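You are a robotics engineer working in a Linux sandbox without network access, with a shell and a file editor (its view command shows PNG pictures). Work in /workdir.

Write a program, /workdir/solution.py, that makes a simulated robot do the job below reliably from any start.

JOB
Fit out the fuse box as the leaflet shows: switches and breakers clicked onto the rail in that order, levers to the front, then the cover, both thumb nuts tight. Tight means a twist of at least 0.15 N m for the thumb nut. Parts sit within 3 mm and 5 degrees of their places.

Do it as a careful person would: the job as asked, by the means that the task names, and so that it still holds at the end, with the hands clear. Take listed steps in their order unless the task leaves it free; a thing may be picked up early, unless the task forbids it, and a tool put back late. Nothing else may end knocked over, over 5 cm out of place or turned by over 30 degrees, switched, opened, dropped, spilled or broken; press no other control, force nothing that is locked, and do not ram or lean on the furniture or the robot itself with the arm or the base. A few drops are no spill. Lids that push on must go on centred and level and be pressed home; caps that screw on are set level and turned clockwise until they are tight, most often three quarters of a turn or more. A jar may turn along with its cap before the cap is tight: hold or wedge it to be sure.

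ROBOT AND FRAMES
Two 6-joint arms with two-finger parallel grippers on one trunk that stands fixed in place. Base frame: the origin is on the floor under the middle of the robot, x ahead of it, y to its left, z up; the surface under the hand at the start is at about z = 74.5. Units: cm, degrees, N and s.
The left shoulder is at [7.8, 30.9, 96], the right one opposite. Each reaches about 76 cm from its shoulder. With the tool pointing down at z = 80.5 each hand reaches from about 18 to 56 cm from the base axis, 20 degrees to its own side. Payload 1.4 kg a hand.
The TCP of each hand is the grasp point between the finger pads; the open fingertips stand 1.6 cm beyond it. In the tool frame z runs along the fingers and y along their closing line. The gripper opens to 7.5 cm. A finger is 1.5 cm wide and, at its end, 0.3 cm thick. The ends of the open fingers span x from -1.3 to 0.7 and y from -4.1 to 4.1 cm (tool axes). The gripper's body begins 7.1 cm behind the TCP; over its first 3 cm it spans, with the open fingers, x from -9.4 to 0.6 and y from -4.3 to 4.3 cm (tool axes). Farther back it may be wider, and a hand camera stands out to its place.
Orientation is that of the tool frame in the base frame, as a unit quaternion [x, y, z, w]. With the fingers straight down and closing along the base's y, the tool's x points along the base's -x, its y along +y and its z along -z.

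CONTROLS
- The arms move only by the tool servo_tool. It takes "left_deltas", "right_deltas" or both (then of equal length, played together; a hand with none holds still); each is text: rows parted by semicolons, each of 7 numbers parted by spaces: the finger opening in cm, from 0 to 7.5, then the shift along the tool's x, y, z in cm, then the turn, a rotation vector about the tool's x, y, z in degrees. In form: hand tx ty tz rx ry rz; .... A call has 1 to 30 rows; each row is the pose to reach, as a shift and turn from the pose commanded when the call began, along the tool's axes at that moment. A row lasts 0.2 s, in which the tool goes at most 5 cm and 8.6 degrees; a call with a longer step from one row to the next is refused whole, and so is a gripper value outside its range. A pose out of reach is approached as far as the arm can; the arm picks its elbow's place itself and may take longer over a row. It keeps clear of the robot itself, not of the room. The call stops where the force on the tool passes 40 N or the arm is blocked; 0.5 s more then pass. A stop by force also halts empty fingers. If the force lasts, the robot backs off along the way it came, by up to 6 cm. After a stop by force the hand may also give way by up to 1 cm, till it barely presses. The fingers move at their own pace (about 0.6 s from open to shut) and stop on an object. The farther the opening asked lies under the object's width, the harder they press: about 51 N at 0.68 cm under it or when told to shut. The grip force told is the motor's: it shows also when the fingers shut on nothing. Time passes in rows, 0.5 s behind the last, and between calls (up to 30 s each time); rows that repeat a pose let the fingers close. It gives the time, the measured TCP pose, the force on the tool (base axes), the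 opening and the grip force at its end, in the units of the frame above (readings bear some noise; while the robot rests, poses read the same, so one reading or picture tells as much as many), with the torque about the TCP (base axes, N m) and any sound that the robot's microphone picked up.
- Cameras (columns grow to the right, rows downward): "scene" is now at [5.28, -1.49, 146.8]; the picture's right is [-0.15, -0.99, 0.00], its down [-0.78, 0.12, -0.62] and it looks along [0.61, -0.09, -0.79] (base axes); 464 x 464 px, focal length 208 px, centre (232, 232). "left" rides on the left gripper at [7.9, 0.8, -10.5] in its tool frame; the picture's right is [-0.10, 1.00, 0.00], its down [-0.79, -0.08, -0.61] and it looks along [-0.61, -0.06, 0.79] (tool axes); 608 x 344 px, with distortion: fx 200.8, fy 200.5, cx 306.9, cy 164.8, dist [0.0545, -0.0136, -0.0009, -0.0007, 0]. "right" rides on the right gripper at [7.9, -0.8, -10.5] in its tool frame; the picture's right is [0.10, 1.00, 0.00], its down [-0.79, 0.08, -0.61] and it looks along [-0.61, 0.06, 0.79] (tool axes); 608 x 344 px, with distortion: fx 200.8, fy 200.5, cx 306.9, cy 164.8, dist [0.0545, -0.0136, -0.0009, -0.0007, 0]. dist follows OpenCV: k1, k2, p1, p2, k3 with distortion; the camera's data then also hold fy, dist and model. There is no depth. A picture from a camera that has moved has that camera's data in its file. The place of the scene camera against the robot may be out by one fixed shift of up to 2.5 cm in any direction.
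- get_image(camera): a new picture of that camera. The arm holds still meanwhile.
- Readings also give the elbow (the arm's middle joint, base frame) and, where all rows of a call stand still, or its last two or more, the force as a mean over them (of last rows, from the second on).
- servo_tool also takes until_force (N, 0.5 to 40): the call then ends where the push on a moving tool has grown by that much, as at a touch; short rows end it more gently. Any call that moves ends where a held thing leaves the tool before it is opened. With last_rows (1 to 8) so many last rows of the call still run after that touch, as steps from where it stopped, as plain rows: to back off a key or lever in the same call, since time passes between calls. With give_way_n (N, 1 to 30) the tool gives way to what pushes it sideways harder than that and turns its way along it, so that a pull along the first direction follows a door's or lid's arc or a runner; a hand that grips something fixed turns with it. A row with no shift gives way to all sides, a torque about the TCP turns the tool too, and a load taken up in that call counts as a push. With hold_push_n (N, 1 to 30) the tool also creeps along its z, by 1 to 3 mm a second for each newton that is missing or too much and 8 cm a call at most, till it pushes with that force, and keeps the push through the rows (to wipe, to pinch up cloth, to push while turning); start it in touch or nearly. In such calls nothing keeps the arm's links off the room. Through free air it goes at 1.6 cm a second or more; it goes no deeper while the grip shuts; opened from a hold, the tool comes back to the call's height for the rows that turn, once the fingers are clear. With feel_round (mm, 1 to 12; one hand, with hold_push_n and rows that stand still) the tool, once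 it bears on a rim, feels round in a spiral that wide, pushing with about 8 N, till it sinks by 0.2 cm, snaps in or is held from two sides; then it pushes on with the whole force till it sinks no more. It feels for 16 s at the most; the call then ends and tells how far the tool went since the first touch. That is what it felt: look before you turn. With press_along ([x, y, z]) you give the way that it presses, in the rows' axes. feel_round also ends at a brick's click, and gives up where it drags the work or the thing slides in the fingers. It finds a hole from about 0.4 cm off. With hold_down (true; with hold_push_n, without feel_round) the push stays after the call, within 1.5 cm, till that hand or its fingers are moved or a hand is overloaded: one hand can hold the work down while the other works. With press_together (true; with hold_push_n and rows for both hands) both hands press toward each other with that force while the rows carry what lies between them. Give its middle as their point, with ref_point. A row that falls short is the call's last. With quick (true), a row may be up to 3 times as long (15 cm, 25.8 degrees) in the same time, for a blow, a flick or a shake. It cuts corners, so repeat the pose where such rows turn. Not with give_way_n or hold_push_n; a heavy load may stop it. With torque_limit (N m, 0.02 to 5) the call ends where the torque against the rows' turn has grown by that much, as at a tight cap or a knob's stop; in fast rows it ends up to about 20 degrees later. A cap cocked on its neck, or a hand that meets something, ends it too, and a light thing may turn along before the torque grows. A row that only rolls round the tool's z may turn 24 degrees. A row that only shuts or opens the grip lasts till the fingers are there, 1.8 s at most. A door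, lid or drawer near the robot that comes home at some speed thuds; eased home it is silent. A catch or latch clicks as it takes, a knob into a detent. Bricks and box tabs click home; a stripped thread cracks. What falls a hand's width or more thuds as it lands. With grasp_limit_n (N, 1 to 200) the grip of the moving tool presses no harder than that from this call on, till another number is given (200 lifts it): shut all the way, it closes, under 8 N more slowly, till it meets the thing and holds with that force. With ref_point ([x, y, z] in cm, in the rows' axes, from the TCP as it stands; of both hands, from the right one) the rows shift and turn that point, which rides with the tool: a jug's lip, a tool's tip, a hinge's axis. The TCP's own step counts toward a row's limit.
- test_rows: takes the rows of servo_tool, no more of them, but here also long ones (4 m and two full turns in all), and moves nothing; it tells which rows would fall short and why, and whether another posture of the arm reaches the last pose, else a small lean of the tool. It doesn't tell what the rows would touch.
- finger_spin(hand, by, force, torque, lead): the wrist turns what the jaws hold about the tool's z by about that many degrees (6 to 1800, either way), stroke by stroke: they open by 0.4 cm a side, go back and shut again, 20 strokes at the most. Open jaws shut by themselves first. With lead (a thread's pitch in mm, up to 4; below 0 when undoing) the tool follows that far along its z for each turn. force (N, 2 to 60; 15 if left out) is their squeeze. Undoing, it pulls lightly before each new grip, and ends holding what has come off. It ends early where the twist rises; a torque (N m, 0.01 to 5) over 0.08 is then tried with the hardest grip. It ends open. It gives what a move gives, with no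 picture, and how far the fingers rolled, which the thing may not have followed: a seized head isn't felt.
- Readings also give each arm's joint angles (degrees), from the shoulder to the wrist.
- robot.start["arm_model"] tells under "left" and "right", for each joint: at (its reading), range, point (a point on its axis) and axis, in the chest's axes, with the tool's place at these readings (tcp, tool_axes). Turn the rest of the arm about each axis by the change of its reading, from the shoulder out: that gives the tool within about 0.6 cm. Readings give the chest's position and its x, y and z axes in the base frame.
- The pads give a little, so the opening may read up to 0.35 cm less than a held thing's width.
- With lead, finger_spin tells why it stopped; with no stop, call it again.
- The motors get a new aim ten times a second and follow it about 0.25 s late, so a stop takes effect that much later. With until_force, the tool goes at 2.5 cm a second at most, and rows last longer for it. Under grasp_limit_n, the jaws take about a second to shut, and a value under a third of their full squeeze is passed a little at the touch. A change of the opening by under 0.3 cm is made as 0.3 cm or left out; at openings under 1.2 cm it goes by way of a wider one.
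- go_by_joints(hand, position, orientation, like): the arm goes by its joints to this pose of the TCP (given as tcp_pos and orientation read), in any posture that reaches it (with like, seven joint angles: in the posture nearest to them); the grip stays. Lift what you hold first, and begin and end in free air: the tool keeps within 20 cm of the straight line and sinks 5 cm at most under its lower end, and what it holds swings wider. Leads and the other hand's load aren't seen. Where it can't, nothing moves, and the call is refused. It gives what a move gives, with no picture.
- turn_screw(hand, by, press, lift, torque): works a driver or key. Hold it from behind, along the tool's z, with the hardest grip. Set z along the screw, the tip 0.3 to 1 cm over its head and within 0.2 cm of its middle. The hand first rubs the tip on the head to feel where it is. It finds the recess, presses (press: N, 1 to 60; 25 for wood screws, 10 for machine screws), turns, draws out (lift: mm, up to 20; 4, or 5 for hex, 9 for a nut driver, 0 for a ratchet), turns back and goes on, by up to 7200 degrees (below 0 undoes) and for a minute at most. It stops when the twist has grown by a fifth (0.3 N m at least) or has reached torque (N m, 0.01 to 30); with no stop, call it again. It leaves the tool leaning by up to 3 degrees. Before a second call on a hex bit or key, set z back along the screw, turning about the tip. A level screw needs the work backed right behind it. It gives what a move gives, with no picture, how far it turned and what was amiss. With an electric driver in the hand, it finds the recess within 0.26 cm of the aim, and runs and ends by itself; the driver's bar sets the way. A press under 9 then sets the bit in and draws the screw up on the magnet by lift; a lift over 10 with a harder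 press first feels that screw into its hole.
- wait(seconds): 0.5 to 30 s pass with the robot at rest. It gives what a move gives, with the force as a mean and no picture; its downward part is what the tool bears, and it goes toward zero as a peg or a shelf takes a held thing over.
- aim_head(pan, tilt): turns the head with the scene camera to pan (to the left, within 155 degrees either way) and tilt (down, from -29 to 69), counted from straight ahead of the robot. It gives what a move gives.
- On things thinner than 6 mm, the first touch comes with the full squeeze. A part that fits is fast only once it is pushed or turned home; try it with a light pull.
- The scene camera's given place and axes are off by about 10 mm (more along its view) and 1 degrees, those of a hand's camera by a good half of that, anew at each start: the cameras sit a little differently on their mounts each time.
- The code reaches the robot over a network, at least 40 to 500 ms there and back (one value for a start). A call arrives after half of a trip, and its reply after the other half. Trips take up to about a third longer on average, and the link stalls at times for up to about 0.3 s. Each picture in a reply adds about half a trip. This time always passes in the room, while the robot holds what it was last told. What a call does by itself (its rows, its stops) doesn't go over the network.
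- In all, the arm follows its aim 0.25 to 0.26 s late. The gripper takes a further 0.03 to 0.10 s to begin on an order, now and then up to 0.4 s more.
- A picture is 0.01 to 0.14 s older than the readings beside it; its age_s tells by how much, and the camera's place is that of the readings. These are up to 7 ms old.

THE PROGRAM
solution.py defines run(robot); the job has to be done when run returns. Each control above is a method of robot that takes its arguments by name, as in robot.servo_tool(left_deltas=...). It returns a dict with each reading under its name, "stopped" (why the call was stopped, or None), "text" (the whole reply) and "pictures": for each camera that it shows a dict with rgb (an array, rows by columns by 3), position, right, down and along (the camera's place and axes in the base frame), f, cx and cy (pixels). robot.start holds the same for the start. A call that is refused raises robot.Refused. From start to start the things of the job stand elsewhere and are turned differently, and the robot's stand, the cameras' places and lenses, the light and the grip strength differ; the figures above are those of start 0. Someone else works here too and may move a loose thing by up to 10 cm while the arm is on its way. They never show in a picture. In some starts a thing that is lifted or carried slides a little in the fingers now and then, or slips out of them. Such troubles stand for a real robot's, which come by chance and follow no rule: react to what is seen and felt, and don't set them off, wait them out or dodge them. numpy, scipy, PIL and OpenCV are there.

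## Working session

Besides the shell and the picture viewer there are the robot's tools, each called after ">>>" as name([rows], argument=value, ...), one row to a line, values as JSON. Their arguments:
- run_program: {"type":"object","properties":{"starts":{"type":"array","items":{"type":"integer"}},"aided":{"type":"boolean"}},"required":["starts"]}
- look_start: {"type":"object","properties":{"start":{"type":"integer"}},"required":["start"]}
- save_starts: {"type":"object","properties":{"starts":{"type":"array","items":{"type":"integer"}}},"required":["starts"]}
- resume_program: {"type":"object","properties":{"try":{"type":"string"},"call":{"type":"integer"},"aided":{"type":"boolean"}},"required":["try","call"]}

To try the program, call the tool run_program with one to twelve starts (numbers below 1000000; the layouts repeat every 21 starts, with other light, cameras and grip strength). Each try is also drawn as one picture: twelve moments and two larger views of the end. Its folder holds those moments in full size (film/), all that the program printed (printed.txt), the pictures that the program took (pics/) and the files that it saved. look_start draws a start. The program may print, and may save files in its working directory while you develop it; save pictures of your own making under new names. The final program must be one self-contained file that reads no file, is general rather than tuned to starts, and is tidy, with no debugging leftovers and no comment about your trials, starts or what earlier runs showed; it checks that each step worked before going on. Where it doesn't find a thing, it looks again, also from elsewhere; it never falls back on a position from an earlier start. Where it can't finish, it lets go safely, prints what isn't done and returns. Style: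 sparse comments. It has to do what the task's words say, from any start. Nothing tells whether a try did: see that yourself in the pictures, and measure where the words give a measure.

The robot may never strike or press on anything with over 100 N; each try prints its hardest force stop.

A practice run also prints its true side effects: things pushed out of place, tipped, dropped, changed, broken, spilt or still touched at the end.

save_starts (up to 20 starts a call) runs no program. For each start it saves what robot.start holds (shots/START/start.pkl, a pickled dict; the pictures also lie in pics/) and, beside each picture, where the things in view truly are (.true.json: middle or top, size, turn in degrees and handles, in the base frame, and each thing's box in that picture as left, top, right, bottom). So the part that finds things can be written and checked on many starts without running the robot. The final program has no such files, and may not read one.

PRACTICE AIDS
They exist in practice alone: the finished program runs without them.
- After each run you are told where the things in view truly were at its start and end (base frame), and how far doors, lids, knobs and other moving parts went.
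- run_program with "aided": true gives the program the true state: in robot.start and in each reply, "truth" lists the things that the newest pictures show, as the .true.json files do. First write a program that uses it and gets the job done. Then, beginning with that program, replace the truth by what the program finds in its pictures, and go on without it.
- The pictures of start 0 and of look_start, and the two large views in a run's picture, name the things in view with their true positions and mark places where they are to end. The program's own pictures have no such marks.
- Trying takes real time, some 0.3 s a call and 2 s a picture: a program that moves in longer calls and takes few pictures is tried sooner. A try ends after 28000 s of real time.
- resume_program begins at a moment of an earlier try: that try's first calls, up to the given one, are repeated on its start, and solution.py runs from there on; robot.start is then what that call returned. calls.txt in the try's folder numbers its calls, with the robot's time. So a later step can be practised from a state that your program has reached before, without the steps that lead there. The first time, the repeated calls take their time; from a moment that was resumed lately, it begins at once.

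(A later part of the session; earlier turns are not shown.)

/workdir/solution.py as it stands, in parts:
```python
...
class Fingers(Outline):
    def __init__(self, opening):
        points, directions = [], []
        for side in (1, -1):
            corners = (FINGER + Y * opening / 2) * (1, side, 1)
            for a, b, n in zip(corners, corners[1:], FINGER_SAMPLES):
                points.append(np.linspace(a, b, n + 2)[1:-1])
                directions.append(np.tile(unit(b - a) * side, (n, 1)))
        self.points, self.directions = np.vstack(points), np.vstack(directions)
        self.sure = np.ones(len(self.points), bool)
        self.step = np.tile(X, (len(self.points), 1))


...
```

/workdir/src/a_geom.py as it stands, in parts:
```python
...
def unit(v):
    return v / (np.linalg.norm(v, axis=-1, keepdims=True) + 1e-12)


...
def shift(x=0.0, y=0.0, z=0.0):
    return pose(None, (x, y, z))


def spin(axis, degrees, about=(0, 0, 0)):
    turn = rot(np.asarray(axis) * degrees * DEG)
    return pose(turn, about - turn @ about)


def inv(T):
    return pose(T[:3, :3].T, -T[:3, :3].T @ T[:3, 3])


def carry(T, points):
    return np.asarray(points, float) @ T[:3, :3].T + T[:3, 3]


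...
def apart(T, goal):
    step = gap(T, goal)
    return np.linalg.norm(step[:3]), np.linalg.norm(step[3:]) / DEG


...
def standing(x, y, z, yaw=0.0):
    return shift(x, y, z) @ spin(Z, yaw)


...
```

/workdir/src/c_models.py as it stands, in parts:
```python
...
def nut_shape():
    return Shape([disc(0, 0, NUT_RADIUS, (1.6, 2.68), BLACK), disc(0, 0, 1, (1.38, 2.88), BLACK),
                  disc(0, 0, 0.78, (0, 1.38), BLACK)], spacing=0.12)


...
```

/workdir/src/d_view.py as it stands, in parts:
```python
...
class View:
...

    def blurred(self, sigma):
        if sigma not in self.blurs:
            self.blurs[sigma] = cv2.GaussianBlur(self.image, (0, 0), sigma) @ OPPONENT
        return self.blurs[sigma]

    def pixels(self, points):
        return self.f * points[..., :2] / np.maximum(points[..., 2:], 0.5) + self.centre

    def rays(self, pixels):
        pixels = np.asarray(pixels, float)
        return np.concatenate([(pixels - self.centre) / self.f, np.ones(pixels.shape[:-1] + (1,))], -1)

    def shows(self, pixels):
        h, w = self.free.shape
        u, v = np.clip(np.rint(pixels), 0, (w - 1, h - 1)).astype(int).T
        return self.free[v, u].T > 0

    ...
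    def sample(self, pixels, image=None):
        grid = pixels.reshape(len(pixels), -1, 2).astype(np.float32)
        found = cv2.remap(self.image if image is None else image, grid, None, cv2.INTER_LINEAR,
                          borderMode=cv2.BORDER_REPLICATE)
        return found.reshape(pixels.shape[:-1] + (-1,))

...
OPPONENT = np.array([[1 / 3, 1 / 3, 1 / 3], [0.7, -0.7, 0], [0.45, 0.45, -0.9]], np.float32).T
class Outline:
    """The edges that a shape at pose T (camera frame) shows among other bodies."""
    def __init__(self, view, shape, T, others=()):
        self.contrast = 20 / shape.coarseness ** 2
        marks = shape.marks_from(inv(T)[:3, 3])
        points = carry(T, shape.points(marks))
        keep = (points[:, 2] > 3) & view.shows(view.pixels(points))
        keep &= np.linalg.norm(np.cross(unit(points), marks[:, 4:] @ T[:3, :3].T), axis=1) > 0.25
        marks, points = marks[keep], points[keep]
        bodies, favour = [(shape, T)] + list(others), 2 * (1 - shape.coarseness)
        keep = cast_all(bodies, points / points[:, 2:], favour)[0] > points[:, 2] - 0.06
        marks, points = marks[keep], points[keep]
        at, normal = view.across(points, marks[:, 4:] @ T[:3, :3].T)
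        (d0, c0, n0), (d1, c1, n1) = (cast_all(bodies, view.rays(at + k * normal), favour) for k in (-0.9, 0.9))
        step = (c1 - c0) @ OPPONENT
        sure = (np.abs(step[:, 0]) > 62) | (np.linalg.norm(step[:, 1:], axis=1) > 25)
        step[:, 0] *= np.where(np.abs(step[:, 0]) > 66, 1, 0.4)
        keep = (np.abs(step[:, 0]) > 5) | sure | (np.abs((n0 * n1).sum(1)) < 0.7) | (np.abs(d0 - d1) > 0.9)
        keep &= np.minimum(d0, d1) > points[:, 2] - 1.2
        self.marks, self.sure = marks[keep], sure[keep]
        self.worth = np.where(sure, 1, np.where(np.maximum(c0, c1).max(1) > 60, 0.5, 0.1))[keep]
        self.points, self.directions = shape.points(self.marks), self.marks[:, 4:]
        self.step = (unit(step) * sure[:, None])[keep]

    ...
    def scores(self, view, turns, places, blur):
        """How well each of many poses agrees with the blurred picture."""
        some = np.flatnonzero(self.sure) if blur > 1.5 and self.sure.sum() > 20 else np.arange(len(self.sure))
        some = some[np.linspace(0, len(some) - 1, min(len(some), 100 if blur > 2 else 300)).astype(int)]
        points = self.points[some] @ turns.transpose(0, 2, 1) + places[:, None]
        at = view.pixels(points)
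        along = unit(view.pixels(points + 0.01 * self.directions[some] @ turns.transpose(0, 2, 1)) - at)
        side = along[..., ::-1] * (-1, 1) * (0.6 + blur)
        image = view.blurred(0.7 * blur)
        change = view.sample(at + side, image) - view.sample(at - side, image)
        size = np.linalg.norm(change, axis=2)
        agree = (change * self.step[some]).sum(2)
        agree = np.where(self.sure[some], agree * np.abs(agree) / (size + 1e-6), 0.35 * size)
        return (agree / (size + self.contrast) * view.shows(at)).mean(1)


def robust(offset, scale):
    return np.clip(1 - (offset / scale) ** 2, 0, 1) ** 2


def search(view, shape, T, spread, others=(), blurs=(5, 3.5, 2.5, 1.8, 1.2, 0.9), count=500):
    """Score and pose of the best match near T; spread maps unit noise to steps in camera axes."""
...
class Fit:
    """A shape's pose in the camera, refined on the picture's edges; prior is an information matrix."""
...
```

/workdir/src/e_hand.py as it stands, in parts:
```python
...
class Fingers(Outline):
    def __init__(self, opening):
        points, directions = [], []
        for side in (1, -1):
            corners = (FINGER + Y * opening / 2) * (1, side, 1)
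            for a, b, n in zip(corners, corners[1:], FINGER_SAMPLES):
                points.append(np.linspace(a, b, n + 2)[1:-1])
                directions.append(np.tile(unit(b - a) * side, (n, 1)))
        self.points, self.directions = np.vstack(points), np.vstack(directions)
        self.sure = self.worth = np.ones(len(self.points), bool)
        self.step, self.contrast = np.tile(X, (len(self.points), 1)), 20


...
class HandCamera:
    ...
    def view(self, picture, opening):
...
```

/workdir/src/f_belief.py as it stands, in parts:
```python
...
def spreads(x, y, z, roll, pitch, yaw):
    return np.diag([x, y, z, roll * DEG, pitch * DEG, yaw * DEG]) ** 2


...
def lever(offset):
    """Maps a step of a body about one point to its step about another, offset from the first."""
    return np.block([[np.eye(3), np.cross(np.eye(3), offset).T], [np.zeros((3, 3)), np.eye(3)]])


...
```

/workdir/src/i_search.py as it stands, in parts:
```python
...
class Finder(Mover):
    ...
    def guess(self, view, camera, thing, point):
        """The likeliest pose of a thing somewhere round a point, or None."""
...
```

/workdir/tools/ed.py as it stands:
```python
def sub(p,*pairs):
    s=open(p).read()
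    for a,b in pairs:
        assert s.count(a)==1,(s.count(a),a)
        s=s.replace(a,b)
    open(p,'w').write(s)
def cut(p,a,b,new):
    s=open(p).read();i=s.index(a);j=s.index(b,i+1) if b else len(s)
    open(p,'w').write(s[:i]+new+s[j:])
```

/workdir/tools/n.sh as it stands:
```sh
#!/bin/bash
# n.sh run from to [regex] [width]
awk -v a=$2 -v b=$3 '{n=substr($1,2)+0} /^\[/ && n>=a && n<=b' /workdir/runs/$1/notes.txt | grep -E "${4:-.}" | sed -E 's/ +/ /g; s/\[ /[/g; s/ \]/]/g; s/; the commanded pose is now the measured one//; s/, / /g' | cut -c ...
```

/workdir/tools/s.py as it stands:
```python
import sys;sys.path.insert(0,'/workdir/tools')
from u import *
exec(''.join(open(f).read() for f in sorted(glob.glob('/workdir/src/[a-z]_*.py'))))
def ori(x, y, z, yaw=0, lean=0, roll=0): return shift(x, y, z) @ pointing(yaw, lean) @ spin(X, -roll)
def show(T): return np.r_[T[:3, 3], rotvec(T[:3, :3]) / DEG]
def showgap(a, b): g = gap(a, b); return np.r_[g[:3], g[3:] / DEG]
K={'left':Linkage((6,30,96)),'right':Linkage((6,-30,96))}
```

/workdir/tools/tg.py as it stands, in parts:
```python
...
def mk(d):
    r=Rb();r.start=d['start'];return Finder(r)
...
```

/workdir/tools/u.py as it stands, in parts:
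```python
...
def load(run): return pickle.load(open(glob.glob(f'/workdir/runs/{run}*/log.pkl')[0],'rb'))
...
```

```bash
cd /workdir && cat > /tmp/c.py <<'E'
__name__='x'
exec(open('tools/tg.py').read())
sh=nut_shape();cases=[]
CON,BP,ORI=20,0,0
def scores(self, view, turns, places, blur):
    some = np.flatnonzero(self.sure)
    if not len(some): return np.zeros(len(places))
    some = some[np.linspace(0, len(some) - 1, min(len(some), 70)).astype(int)]
    points = self.points[some] @ turns.transpose(0, 2, 1) + places[:, None]
    at = view.pixels(points)
    along = unit(view.pixels(points + 0.01 * self.directions[some] @ turns.transpose(0, 2, 1)) - at)* (0.6 + blur)
    side = along[..., ::-1] * (-1, 1) 
    image = view.blurred(0.7 * blur)
    change = view.sample(at + side, image) - view.sample(at - side, image)
    if BP: change-=BP/2.5*(view.sample(at + 2.5*side, image) - view.sample(at - 2.5*side, image))
    size = np.linalg.norm(change, axis=2)
    if ORI: size=np.hypot(size,ORI*np.linalg.norm(view.sample(at + along, image) - view.sample(at - along, image),axis=2))
    agree = (change * self.step[some]).sum(2)
    agree = agree * np.abs(agree) / (size + 1e-6)
    return (agree / (size + CON) * view.shows(at)).mean(1)
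Outline.scores=scores
for r in ('011_start1','011_start2'):
    d=pickle.load(open(f'runs/{r}/log.pkl','rb'));b=mk(d)
    for i,e in enumerate(d['log']):
        if e.get('want')=='thumb nut':
            side,p=next(iter(e['r']['pictures'].items()));arm=getattr(b,side);arm.camera.tool=e['mount'];v=arm.camera.view(p,e['width']);C=e['mount']@inv(e['tool'])
            c=min([x for x in e['r']['truth'] if x['name']=='thumb nut'],key=lambda x:np.linalg.norm(e['near']-x['centre']))
            oth=[([t for t in b.things if t.name==n][0].shape,C@T) for n,T in e['world'] if n!='thumb nut']
            yaw=[9,89,0,180][len(cases)//2];T=C@standing(*c['centre'],yaw)@spin(Y,c['tilt'])@shift(z=-1.45)
            _,T=search(v,sh,T,np.sqrt(spreads(.15,.15,.05,.1,.1,.1)),oth,(2,1.2,.9),100)
            f=Fit(v,sh,T,oth,np.linalg.inv(spreads(.3,.3,.1,2,2,2)));print('%.2f'%f.quality,end=' ')
            cases.append((v,C,c,oth,f.T))
print()
for CON,BP,ORI in [(75,0,0),(20,0,0),(10,0,2),(20,0,2),(10,1,0),(10,1,1),(10,.7,1.5),(5,0,3)]:
    out=[]
    for v,C,c,oth,T0 in cases:
        res=[]
        for tilt,yaw in itertools.product((85,),range(0,360,30)) if c['tilt'] else [(0,0),(0,90),(180,0)]+[(85,y) for y in range(0,360,30)]:
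            T=C@standing(*np.add(c['centre'],(.3,.3,0)),yaw+10)@spin(Y,tilt)@shift(z=-1.45)
            s,T=search(v,sh,T,lever(-T[:3,2]*1.45)@np.sqrt(spreads(.5,.5,.3,7,7,10)),oth,(4,2.5,2.1),45)
            res.append((s,np.abs(carry(T,[(0,0,0),(0,0,2.9)])-carry(T0,[(0,0,0),(0,0,2.9)]))[:,:2].max()<.4))
        out.append('%.2f/%.2f'%(max([s for s,g in res if g]+[0]),max(s for s,g in res if not g)))
    print(CON,BP,ORI,*out)
E
python3 /tmp/c.py
```

```text
0.90 0.90 0.70 0.64 0.87 0.87 0.73 0.83 
75 0 0 0.38/0.31 0.36/0.31 0.25/0.24 0.28/0.28 0.32/0.32 0.33/0.31 0.28/0.27 0.33/0.29
20 0 0 0.64/0.56 0.63/0.56 0.49/0.46 0.52/0.51 0.57/0.54 0.58/0.56 0.47/0.48 0.57/0.54
10 0 2 0.56/0.42 0.57/0.42 0.46/0.38 0.44/0.41 0.54/0.47 0.59/0.47 0.43/0.41 0.54/0.50
20 0 2 0.49/0.36 0.50/0.36 0.39/0.30 0.38/0.34 0.47/0.41 0.50/0.41 0.38/0.35 0.46/0.44
10 1 0 0.65/0.42 0.63/0.50 0.42/0.36 0.44/0.36 0.60/0.47 0.60/0.47 0.47/0.37 0.52/0.41
10 1 1 0.50/0.35 0.52/0.35 0.34/0.24 0.35/0.23 0.53/0.38 0.53/0.36 0.34/0.27 0.42/0.40
10 0.7 1.5 0.51/0.34 0.52/0.35 0.38/0.26 0.37/0.28 0.53/0.38 0.54/0.37 0.35/0.31 0.46/0.43
5 0 3 0.54/0.34 0.53/0.37 0.45/0.37 0.41/0.40 0.55/0.44 0.56/0.45 0.41/0.38 0.52/0.39
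```

```bash
cd /workdir && cat > /tmp/p.py <<'E'
import sys;sys.path.insert(0,'tools')
from ed import *
cut('src/d_view.py','    def blurred','    def pixels','''    def blurred(self, sigma):
        return cv2.GaussianBlur(self.image, (0, 0), sigma) @ OPPONENT

    def gradients(self, blur):
        """Changes of colour across and down the picture, without the soft ones of shadows."""
        if blur not in self.blurs:
            image = (self.blurred(0.8 * blur) - 0.8 * self.blurred(2.5 * blur)) * (2.5 * blur + 1)
            self.blurs[blur] = np.float32(np.gradient(image, axis=(1, 0)))
        return self.blurs[blur]

''')
cut('src/d_view.py','        side = along[...','\n\ndef robust','''        across, down = (view.sample(at, image) for image in view.gradients(blur))
        change = along[..., :1] * down - along[..., 1:] * across
        stray = along[..., :1] * across + along[..., 1:] * down
        square = (change ** 2) @ np.ones(3)
        size = np.sqrt(square + stray ** 2 @ np.full(3, 2.0)) + 1e-6
        agree = np.einsum("pnc,nc->pn", change, self.step[some])
        agree = np.where(self.sure[some], agree * np.abs(agree), 0.35 * square)
        return (agree / size / (size + 12) * view.shows(at)).mean(1)
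''')
sub('src/d_view.py',("        self.contrast = 20 / shape.coarseness ** 2\n",""),("if blur > 1.5 and self.sure.sum() > 20 else np.arange(len(self.sure))","if blur > 1.5 and self.sure.sum() > 20 else np.flatnonzero(self.worth >= self.worth.max() / 2)"))
sub('src/e_hand.py',("self.step, self.contrast = np.tile(X, (len(self.points), 1)), 20","self.step = np.tile(X, (len(self.points), 1))"))
E
python3 /tmp/p.py; export OMP_NUM_THREADS=1 OPENBLAS_NUM_THREADS=1; python3 tools/tg.py 011_start1 > /tmp/1.txt & python3 tools/tg.py 011_start2 > /tmp/2.txt; wait; cat /tmp/1.txt /tmp/2.txt | sed -E 's/ +/ /g' | grep -vE 'red|purple'; python3 /tmp/sc.py | sed -E 's/\[[^]]*\]//g'
```

```text
t1 22 thumb nut 0.87/126/m2.64 0.78/84/m1.78 err [-0.1 -0.1 0. ] tilt 94/90 yaw 7/-81 3s
t1 24 thumb nut 0.91/127/m2.89 0.79/89/m1.83 err [-0.1 -0.1 0. ] tilt 92/90 yaw 8/-81 3s
t1 26 thumb nut 0.70/106/m1.46 0.62/89/m1.02 err [-0.1 -0.1 0.2] tilt 76/75 yaw 79/269 8s
t1 28 thumb nut 0.71/102/m1.56 0.62/101/m1.14 err [-0.6 -0.4 1.2] tilt 62/75 yaw 86/269 7s
t1 44 black 0.72/23/m0.95 0.51/100/m0.46 err [ 0.1 -0.1 -0.2] tilt 89/90 yaw 64/65 4s
t1 46 black 0.61/38/m0.71 0.53/71/m0.57 err [-0.9 -1.7 2.9] tilt 86/90 yaw -27/65 7s
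t1 78 green 0.85/65/m1.48 err [-0. -0.1 0.1] tilt 65/67 yaw 13/-1 3s
t1 80 green 0.81/58/m1.40 0.52/44/m0.43 err [-0.1 -0.3 0.1] tilt 66/67 yaw 13/-1 3s
t1 94 yellow 0.84/91/m1.76 0.63/91/m0.96 err [-0.1 0.2 0.1] tilt 8/7 yaw -2/-2 1s
t1 96 yellow 0.93/100/m2.27 0.50/77/m0.52 err [-0. 0.2 0. ] tilt 7/7 yaw -2/-2 1s
t1 126 blue 0.81/52/m1.33 0.51/37/m0.40 err [-0.1 0. 0.1] tilt 93/93 yaw 16/269 1s
t1 128 blue 0.92/50/m1.73 0.57/34/m0.50 err [ 0. -0. -0.] tilt 92/93 yaw 15/269 2s
t1 144 orange 0.75/137/m1.38 0.51/125/m0.61 err [-0.1 0.2 0. ] tilt 6/7 yaw -3/-3 8s
t1 146 orange 0.82/163/m1.83 0.52/129/m0.62 err [-0.2 0.2 -0.2] tilt 6/7 yaw -3/-3 1s
t1 164 cover 0.94/317/m3.07 err [ 0. -0.1 -0. ] tilt 14/14 yaw -4/-4 1s
t1 166 cover 0.93/300/m2.33 err [ 0. -0.1 0. ] tilt 14/14 yaw -3/-4 1s
t2 26 thumb nut 0.88/99/m2.54 0.78/124/m1.92 err [ 0. -0.1 -0.2] tilt 1/0 yaw 30/0 4s
t2 28 thumb nut 0.89/98/m2.62 0.74/102/m1.66 err [-0. 0. -0.1] tilt 1/0 yaw 90/0 3s
t2 30 thumb nut 0.71/84/m1.43 0.64/100/m1.22 err [-1.5 0.4 1.9] tilt 31/90 yaw -86/90 7s
t2 32 thumb nut 0.82/108/m2.26 0.75/102/m1.76 err [-0.1 -0.1 0.1] tilt 87/90 yaw -179/90 3s
t2 48 black 0.56/103/m0.63 0.54/50/m0.54 err [-1. 2.3 0.4] tilt 3/7 yaw 176/5 7s
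t2 50 black 0.59/73/m0.85 0.55/60/m0.63 err [0.1 0.3 0.6] tilt 3/7 yaw 7/5 7s
t2 81 green 0.83/41/m1.29 err [-0.1 -0. 0.2] tilt 87/84 yaw -51/266 1s
t2 83 green NONE 0s
t2 97 yellow 0.93/52/m1.83 err [-0.1 0.1 0.2] tilt 84/83 yaw -32/-31 3s
t2 99 yellow 0.86/54/m1.56 err [-0.1 0. 0.1] tilt 81/83 yaw -33/-31 3s
t2 131 blue 0.82/124/m1.75 0.54/81/m0.56 err [ 0.1 -0. -0.3] tilt 1/0 yaw -4/-4 1s
t2 133 blue 0.85/106/m1.87 err [ 0.1 0.1 -0.3] tilt 0/0 yaw -4/-4 1s
t2 147 orange 0.65/172/m1.13 0.51/122/m0.58 err [ 0. 0. -0.1] tilt 7/7 yaw -7/-7 9s
t2 149 orange 0.66/175/m1.17 err [ 0. 0.1 -0.1] tilt 7/7 yaw -7/-7 9s
t2 166 cover NONE 0s
t2 168 cover NONE 0s
010_start0 0.23/0.14  0.17/0.13  0.17/0.10  2s
010_start12 0.25/0.12  0.29/0.13  0.21/0.08  2s
010_start7 0.23/0.13  0.24/0.13  0.21/0.09  2s
011_start0 0.23/0.14  0.17/0.14  0.17/0.10  2s
011_start1 0.24/0.11  0.28/0.11  0.17/0.08  2s
011_start11 0.24/0.13  0.24/0.12  0.19/0.08  2s
011_start18 0.27/0.11  0.27/0.12  0.19/0.10  2s
011_start2 0.27/0.12  0.25/0.12  0.19/0.09  2s
011_start8 0.24/0.11  0.24/0.12  0.18/0.10  2s
```

```bash
cd /workdir && tools/n.sh 011_start0 11 30 'servo|SETB|BOX' 190; echo; tools/n.sh 011_start18 11 26 'servo|SETB|BOX' 150; echo;  tools/n.sh 011_start18 298 380 'REL|SETB|finge|PLAN|NOFIT' 210; tail -5 runs/011_start18/notes.txt
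```

```text
[11] BOX TRUE [0. 0. 4.3] yaw 0.0 tilt 0 box [54. -22.5] 0
[12] servo r t=22.6 [47.21 -20.86 82.67] F [0.8 -0.1 -0.1] g 3.04 0.1 
[13] servo r t=24.1 [46.86 -20.87 82.65] F [-1.09 -0.23 1.53] g 0.29 50.8 
[14] servo r t=26.1 [46.56 -20.71 82.48] F [2.5 -0.7 0.3] g 0.29 51.0 
[15] servo r t=31.0 [31.43 -19.97 82.28] F [8.78 0.73 9.13] g 0.31 51.2 
[16] servo r t=32.8 [32.07 -20.4 82.43] F [1.0 -3.6 4.3] g 0.29 51.0 
[17] servo r t=34.5 [32.31 -20.3 82.49] F [0.5 -8.6 6.2] g 0.29 51.5 
[18] servo r t=40.6 [29.67 -4.19 81.81] F [-1.01 -10.75 2.23] g 0.29 50.6 stopped in row 24 (right hand): the arm was blocked stops so far: 1
[18] SETBACK stopped in row 24 (right hand): the arm was blocked

[11] BOX TRUE [0. 0. 4.3] yaw 0.0 tilt 0 box [54. -17.5] 0
[12] servo r t=19.8 [46.58 -17.82 81.07] F [-0.6 -0.2 -0.4] g 3.03 0.0 
[13] servo r t=21.0 [46.49 -17.83 81.04] F [-0.36 -0.09 0.75] g 0.29 53.5 
[14] servo r t=22.9 [46.18 -17.86 81.03] F [4.0 -1.6 0.6] g 0.29 52.9 
[15] servo r t=27.4 [30.24 -18.02 81.07] F [8.22 0.53 2.3] g 0.29 53.0 
[16] servo r t=28.7 [30.56 -17.87 81.04] F [2.7 0.0 1.9] g 0.29 53.1 
[17] servo r t=30.2 [30.45 -17.62 81.02] F [2.7 -5.9 1.4] g 0.29 52.9 
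[18] servo r t=34.2 [29.58 -8.33 81.21] F [-1.41 -11.04 1.99] g 0.31 53.2 
[19] servo r t=35.7 [29.77 -6.06 81.17] F [-0.85 -7.31 1.98] g 0.29 53.0 
[20] servo r t=37.2 [29.84 -6.41 81.17] F [2.8 2.4 1.4] g 0.31 52.9 
[21] servo r t=38.5 [29.82 -6.3 80.91] F [1.27 0.81 0.14] g 2.99 0.1 
[22] servo r t=39.8 [29.89 -6.27 84.76] F [-0.4 -0.5 -0.2] g 2.99 0.1 
[23] servo r t=43.1 [34.09 -5.09 94.96] F [-0.1 -0.2 0.5] g 2.99 0.1 
[24] BOX TRUE [0. 0. 4.3] yaw 0.0 tilt 0 box [37.4 -6.7] -4
[25] servo r t=47.0 [25.57 -43.31 96.66] F [1.4 -0.9 1.2] g 7.45 0.0 
[26] servo l t=50.1 [59.85 22.21 87.9] F [-2.4 -0.1 -0.9] g 5.51 0.1 

[300] REL cover [19.48 -42.41 -5.01 -0.04 -0.12 4.29] TRUE [19.12 -42.57 3.] yaw 4.0 tilt 0 box [37.4 -6.7] -4
[302] REL cover [19.49 -42.47 -5.01 -0.02 -0.16 4.22] TRUE [19.12 -42.57 3.] yaw 4.0 tilt 0 box [37.4 -6.7] -4
[308] NOFIT cover board q0.60/18/x0 q0.60/18/x0 at [51.55 -50.59 74.52 -0.03 0.01 -0.19] chg [0. 0. 0. 0. 0. 0.] 0.0s
[308] REL cover [19.24 -42.58 -3.49 0.37 -3.14 5.03] TRUE [18.82 -42.59 4.5] yaw 5.0 tilt 3 box [37.4 -6.7] -4
[308] PLAN cover r w1.2 at [42. -7. 84.] z[0. -0.2 -1.] m3.1 c0.2 1 0.1s
[312] REL cover [0.07 -0.01 4.65 0.02 -0.39 -0.23] TRUE [0.1 0.01 12.7] yaw 0.0 tilt 1 box [37.4 -6.7] -4
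[317] REL cover [0.03 -0.02 2.73 -0.05 -0.11 -0.23] TRUE [0. 0. 10.8] yaw 0.0 tilt 1 box [37.4 -6.7] -4
[320] REL cover [0.06 0.01 1.92 0.09 -0.31 -0.24] TRUE [0.1 0.01 10.] yaw 0.0 tilt 0 box [37.4 -6.7] -4
[322] REL cover [0.07 0. 1.93 0.1 -0.37 -0.29] TRUE [0.1 0.01 10.] yaw 0.0 tilt 0 box [37.4 -6.7] -4
[324] REL cover [0.01 -0.09 0.05 0.45 -0.38 -0.08] TRUE [0.01 -0.1 8.1] yaw 0.0 tilt 0 box [37.4 -6.7] -4
[328] REL cover [0.03 -0.13 0.11 0.46 -0.72 -0.16] TRUE [0.01 -0.1 8.1] yaw 0.0 tilt 0 box [37.4 -6.7] -4
[328] PLAN thumb nut r w2.4 at [43. -46. 78.] z[0. 0. -1.] m4.7 c0.0 > r w2.4 at [36. -18. 86.] z[-0. -0. -1.] m6.6 c0.1 2 0.8s
[330] REL thumb nut [8.65 -26.54 -7.68 0.05 -0.15 4.25] TRUE [8.29 -38.31 2.3] yaw 4.0 tilt 0 box [37.4 -6.7] -4 TRUE [4.1 -50.04 1.2] yaw 146.0 tilt 90 box [37.4 -6.7] -4
[333] REL thumb nut [8.63 -26.59 -7.72 0.05 -0.16 4.24] TRUE [8.29 -38.31 2.3] yaw 4.0 tilt 0 box [37.4 -6.7] -4 TRUE [4.1 -50.04 1.2] yaw 146.0 tilt 90 box [37.4 -6.7] -4
[338] REL thumb nut [8.5 -26.44 -5.94 0.07 -0.48 4.33] TRUE [7.99 -38.24 4.3] yaw 4.0 tilt 1 box [37.4 -6.7] -4 TRUE [4.1 -50.04 1.2] yaw 146.0 tilt 90 box [37.4 -6.7] -4
[338] PLAN thumb nut r w2.4 at [36. -18. 86.] z[-0. 0. -1.] m6.5 c0.1 1 0.8s
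[341] REL thumb nut [-0.17 -0.17 2.88 -0.05 0.26 0.38] TRUE [-0.27 -11.95 13.1] yaw -1.0 tilt 1 box [37.4 -6.7] -4 TRUE [4.1 -50.04 1.2] yaw 146.0 tilt 90 box [37.4 -6.7] -4
[344] REL thumb nut [0.06 0.02 0.68 0.17 -0.16 -0.13] TRUE [-0.07 -11.83 10.9] yaw -1.0 tilt 1 box [37.4 -6.7] -4 TRUE [4.1 -50.04 1.2] yaw 146.0 tilt 90 box [37.4 -6.7] -4
[347] REL thumb nut [0.03 -0.01 0.36 0.21 -0.04 -0.08] TRUE [-0.07 -11.83 10.6] yaw -1.0 tilt 1 box [37.4 -6.7] -4 TRUE [4.1 -50.04 1.2] yaw 146.0 tilt 90 box [37.4 -6.7] -4
[349] REL thumb nut [0.08 -0.04 -0.84 -0. -0.55 -0.17] TRUE [-0.07 -11.83 9.5] yaw -1.0 tilt 0 box [37.4 -6.7] -4 TRUE [4.1 -50.04 1.2] yaw 146.0 tilt 90 box [37.4 -6.7] -4
[351] finge r t=543.1 [36.56 -18.75 85.48] F [0.22 -0.02 0.43] g 5.59 0.0 {'hand': 'right' 'by': 720 'torque': 0.2 'lead': 1} fingers rolled: 720.0 | strokes: 5
[352] REL thumb nut [0.12 0. -1.08 0.03 -0.75 -0.05] TRUE [-0.07 -11.83 9.2] yaw 1.0 tilt 0 box [37.4 -6.7] -4 TRUE [4.1 -50.04 1.2] yaw 146.0 tilt 90 box [37.4 -6.7] -4
[353] finge r t=600.8 [36.38 -18.74 85.62] F [-0.06 0.19 0.37] g 5.59 0.0 {'hand': 'right' 'by': 720 'torque': 0.2 'lead': 1} fingers rolled: 720.0 | strokes: 5
[354] REL thumb nut [0.07 -0.01 -1.15 0.11 -0.68 -0.09] TRUE [-0.07 -11.83 9.1] yaw 4.0 tilt 0 box [37.4 -6.7] -4 TRUE [4.1 -50.04 1.2] yaw 146.0 tilt 90 box [37.4 -6.7] -4
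[355] finge r t=661.1 [36.48 -18.73 86.23] F [-0.22 0.39 0.4] g 5.59 0.0 {'hand': 'right' 'by': 720 'torque': 0.2 'lead': 1} fingers rolled: 720.0 | strokes: 5
[356] REL thumb nut [-0.01 -0.01 -1.21 0.16 -0.66 -0.04] TRUE [-0.07 -11.83 8.9] yaw 6.0 tilt 0 box [37.4 -6.7] -4 TRUE [4.1 -50.04 1.2] yaw 146.0 tilt 90 box [37.4 -6.7] -4
[357] finge r t=680.4 [36.39 -18.46 85.76] F [-0.26 -0.03 0.08] g 3.6 0.0 {'hand': 'right' 'by': 720 'torque': 0.2 'lead': 1} the twist at the wrist rose to the torque asked for fingers rolled: 55.0 | strokes: 
[358] REL thumb nut [0.01 0. -1.25 0.11 -0.6 -0.03] TRUE [-0.07 -11.83 8.9] yaw -8.0 tilt 0 box [37.4 -6.7] -4 TRUE [4.1 -50.04 1.2] yaw 146.0 tilt 90 box [37.4 -6.7] -4
[361] REL thumb nut [0.06 0.01 -1.26 0.04 -0.67 0.14] TRUE [-0.07 -11.83 8.9] yaw -8.0 tilt 0 box [37.4 -6.7] -4 TRUE [4.1 -50.04 1.2] yaw 146.0 tilt 90 box [37.4 -6.7] -4
[361] PLAN thumb nut r w2.4 at [38. -57. 77.] z[0. -0. -1.] m4.6 c0.1 > r w2.4 at [38. 5. 86.] z[-0. -0. -1.] m2.5 c0.2 2 0.8s
[363] NOFIT thumb nut q0.57/76/x5 q0.47/53/x3 at [38. -56.9 74. 0. 0. 142.] chg [0. 0. 0. 0. 0. 0.] 0.1s
[363] SETBACK the thumb nut is not where it should be
[363] REL thumb nut [4.67 -61.82 -9.06 -0.14 -0.08 146.54] TRUE [-0.07 -11.83 8.9] yaw -8.0 tilt 0 box [37.4 -6.7] -4 TRUE [4.1 -50.04 1.2] yaw 146.0 tilt 90 box [37.4 -6.7] -4
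[366] NOFIT thumb nut q0.37/79/x2 q0.49/74/x10 at [38. -56.9 74. 0. 0. 142.] chg [0. 0. 0. 0. 0. 0.] 0.1s
[366] SETBACK the thumb nut is not where it should be
[366] REL thumb nut [4.69 -61.82 -9.06 -0.15 -0.08 146.56] TRUE [-0.07 -11.83 8.9] yaw -8.0 tilt 0 box [37.4 -6.7] -4 TRUE [4.1 -50.04 1.2] yaw 146.0 tilt 90 box [37.4 -6.7] -4
[370] SETBACK the fingers missed the thumb nut
    p = Plan(b, t, b.goal(t)); b.pick(t, p.arm, p.grip, p.opening); b.check(p.arm, t)
                               ~~~~~~^^^^^^^^^^^^^^^^^^^^^^^^^^^^^
  File "solution.py", line 1101, in pick
    raise Setback(f"the fingers missed the {thing.name}")
<run_path>.Setback: the fingers missed the thumb nut
```

```bash
cd /workdir && cat > /tmp/c.py <<'E'
__name__='x'
exec(open('tools/tg.py').read())
for r in sys.argv[1:]:
    d=pickle.load(open(f'runs/{r}/log.pkl','rb'));b=mk(d)
    for i,e in enumerate(d['log'][:9]):
        if 'fits' not in e: continue
        side,p=next(iter(e['r']['pictures'].items()));arm=getattr(b,side);arm.camera.tool=e['mount'];v=arm.camera.view(p,e['width']);C=e['mount']@inv(e['read'])
        for t in b.things: t.T=None
        for n,T,*_ in e['fits']:
            t=[t for t in b.things if t.name==n][0]
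            if t in b.nuts: continue
            t0=time.time();W=b.guess(v,C,t,carry(inv(C)@e['fits'][0][1],(3,-3,3)))
            if W is None: print(n,'NONE',end=' | ');continue
            t.T=W;a=apart(C@W,T);print(n[:7],'%.2f'%b.last[0].quality,'' if a[0]<.7 and a[1]<5 else 'BAD %.1f %.0f'%a,end='| ')
    print()
E
export OMP_NUM_THREADS=1 OPENBLAS_NUM_THREADS=1; python3 /tmp/c.py 010_start0 010_start12 010_start7 011_start1 > /tmp/1.txt & python3 /tmp/c.py 011_start2 011_start18 011_start8 011_start11 > /tmp/2.txt; wait; cat /tmp/1.txt /tmp/2.txt
```

```text
breaker board NONE | red 0.89 | orange 0.62 BAD 2.0 21| purple 0.83 | yellow 0.78 | blue 0.77 | black 0.84 | green 0.84 | cover 0.70 BAD 7.0 94| cover b 0.64 BAD 8.6 5| fuse box NONE | 
breaker 0.55 | red 0.88 | orange 0.81 | purple 0.90 | yellow 0.79 | blue 0.92 | black 0.66 BAD 8.9 89| green 0.84 | cover 1.00 | cover b 0.97 | fuse bo 0.81 | 
breaker board NONE | red 0.90 | orange 0.57 BAD 0.3 180| purple 0.83 | yellow 0.79 | blue 0.81 | black 0.81 | green 0.74 | cover 1.00 | cover b 0.83 | fuse bo 0.82 | 
breaker 0.57 | red 0.88 | orange NONE | purple 0.92 | yellow 0.87 | blue 0.93 | black 0.51 BAD 8.7 91| green 0.87 | cover 0.99 | cover b 0.85 | fuse bo 0.81 | 
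breaker board NONE | red 0.84 | orange 0.57 BAD 4.5 180| purple 0.83 | yellow 0.76 | blue 0.82 | black 0.55 BAD 17.7 179| green 0.72 | cover 0.98 | cover b 0.79 | fuse bo 0.81 | 
breaker board NONE | red 0.82 | orange 0.52 BAD 12.9 118| purple 0.66 BAD 3.4 175| yellow 0.78 | blue 0.96 | black 0.79 BAD 15.3 128| green 0.79 | cover 0.99 | cover b 0.94 BAD 3.0 2| fuse bo 0.84 | 
breaker 0.56 | red 0.85 | orange NONE | purple 0.93 | yellow 0.86 | blue 0.90 | black 0.57 BAD 9.4 98| green 0.90 | cover 1.00 | cover b 0.94 | 
breaker board NONE | red 0.84 | orange 0.93 | purple 0.83 | yellow 0.91 | blue 0.89 | black 0.69 BAD 15.6 124| green 0.84 | cover 0.99 | cover b 1.00 | 
```

```bash
cd /workdir && python3 tools/o.py 010_start0 1.2 2 4:0,0,608,344 7:0,0,608,344 9:0,0,608,344; tools/n.sh 010_start0 1 9 'pic|cover|box' 150; ls runs/010_start7; tail -c 900 runs/010_start7/printed.txt; tools/n.sh 010_start7 1 400 'finge' 400 | cut -c1-60,130-400
```

```text
[2] pic scene
[4] pic left
[7] pic right
[7] NOFIT cover q0.15/347/x1 q0.18/284/x6 at [53.5 -55.5 76.6 0. 0. 0.] chg [0. 0. 0. 0. 0. 0.] 0.5s
[7] NOFIT cover board q0.00/41/x0 q0.06/50/x0 at [51.5 -55.5 74.5 0. 0. 0.] chg [0. 0. 0. 0. 0. 0.] 0.1s
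[9] pic right
[9] fit fuse box q0.84/475/x11 at [54.21 -22.44 74.5 -0. -0. -0.21] chg [-4.38 0.53 -1.67 0.6 -10.79 1.34] 0.3s
calls.txt
film
film.png
log.pkl
notes.txt
pics
printed.txt
solution.py
[85] finge r t=152.1 [39.67 -15.0 85.01] F [0.58 0.52 0.17] ers rolled: 360.0 | strokes: 3
[87] finge r t=188.8 [39.64 -15.02 84.57] F [0.22 -0.05 -0.0ingers rolled: 360.0 | strokes: 4
[89] finge r t=255.6 [39.31 -15.35 83.88] F [0.53 0.07 -0.3]ngers rolled: 990.0 | strokes: 7
[91] finge r t=306.0 [39.57 -14.98 83.66] F [0.26 0.01 0.11] twist at the wrist rose to the torque asked for fingers rolled: 461.0 | strokes: 5 | stopped: the twist at the wrist rose to the torque asked for
[138] finge l t=395.8 [41.21 8.55 83.98] F [-0.93 0.65 -0.18gers rolled: 360.0 | strokes: 4
[140] finge l t=447.9 [41.09 8.66 83.75] F [-0.32 0.57 -0.21ers rolled: 360.0 | strokes: 4
[142] finge l t=524.3 [41.32 8.29 83.51] F [0.6 -0.33 0.65] ers rolled: 640.0 | strokes: 5
[144] finge l t=595.6 [40.9 8.73 83.54] F [0.24 0.16 -0.14] rs rolled: 540.0 | strokes: 4
[146] finge l t=654.9 [40.91 8.73 83.66] F [0.15 -0.18 0.26]twist at the wrist rose to the torque asked for fingers rolled: 281.0 | strokes: 4 | stopped: the twist at the wrist rose to the torque asked for
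```

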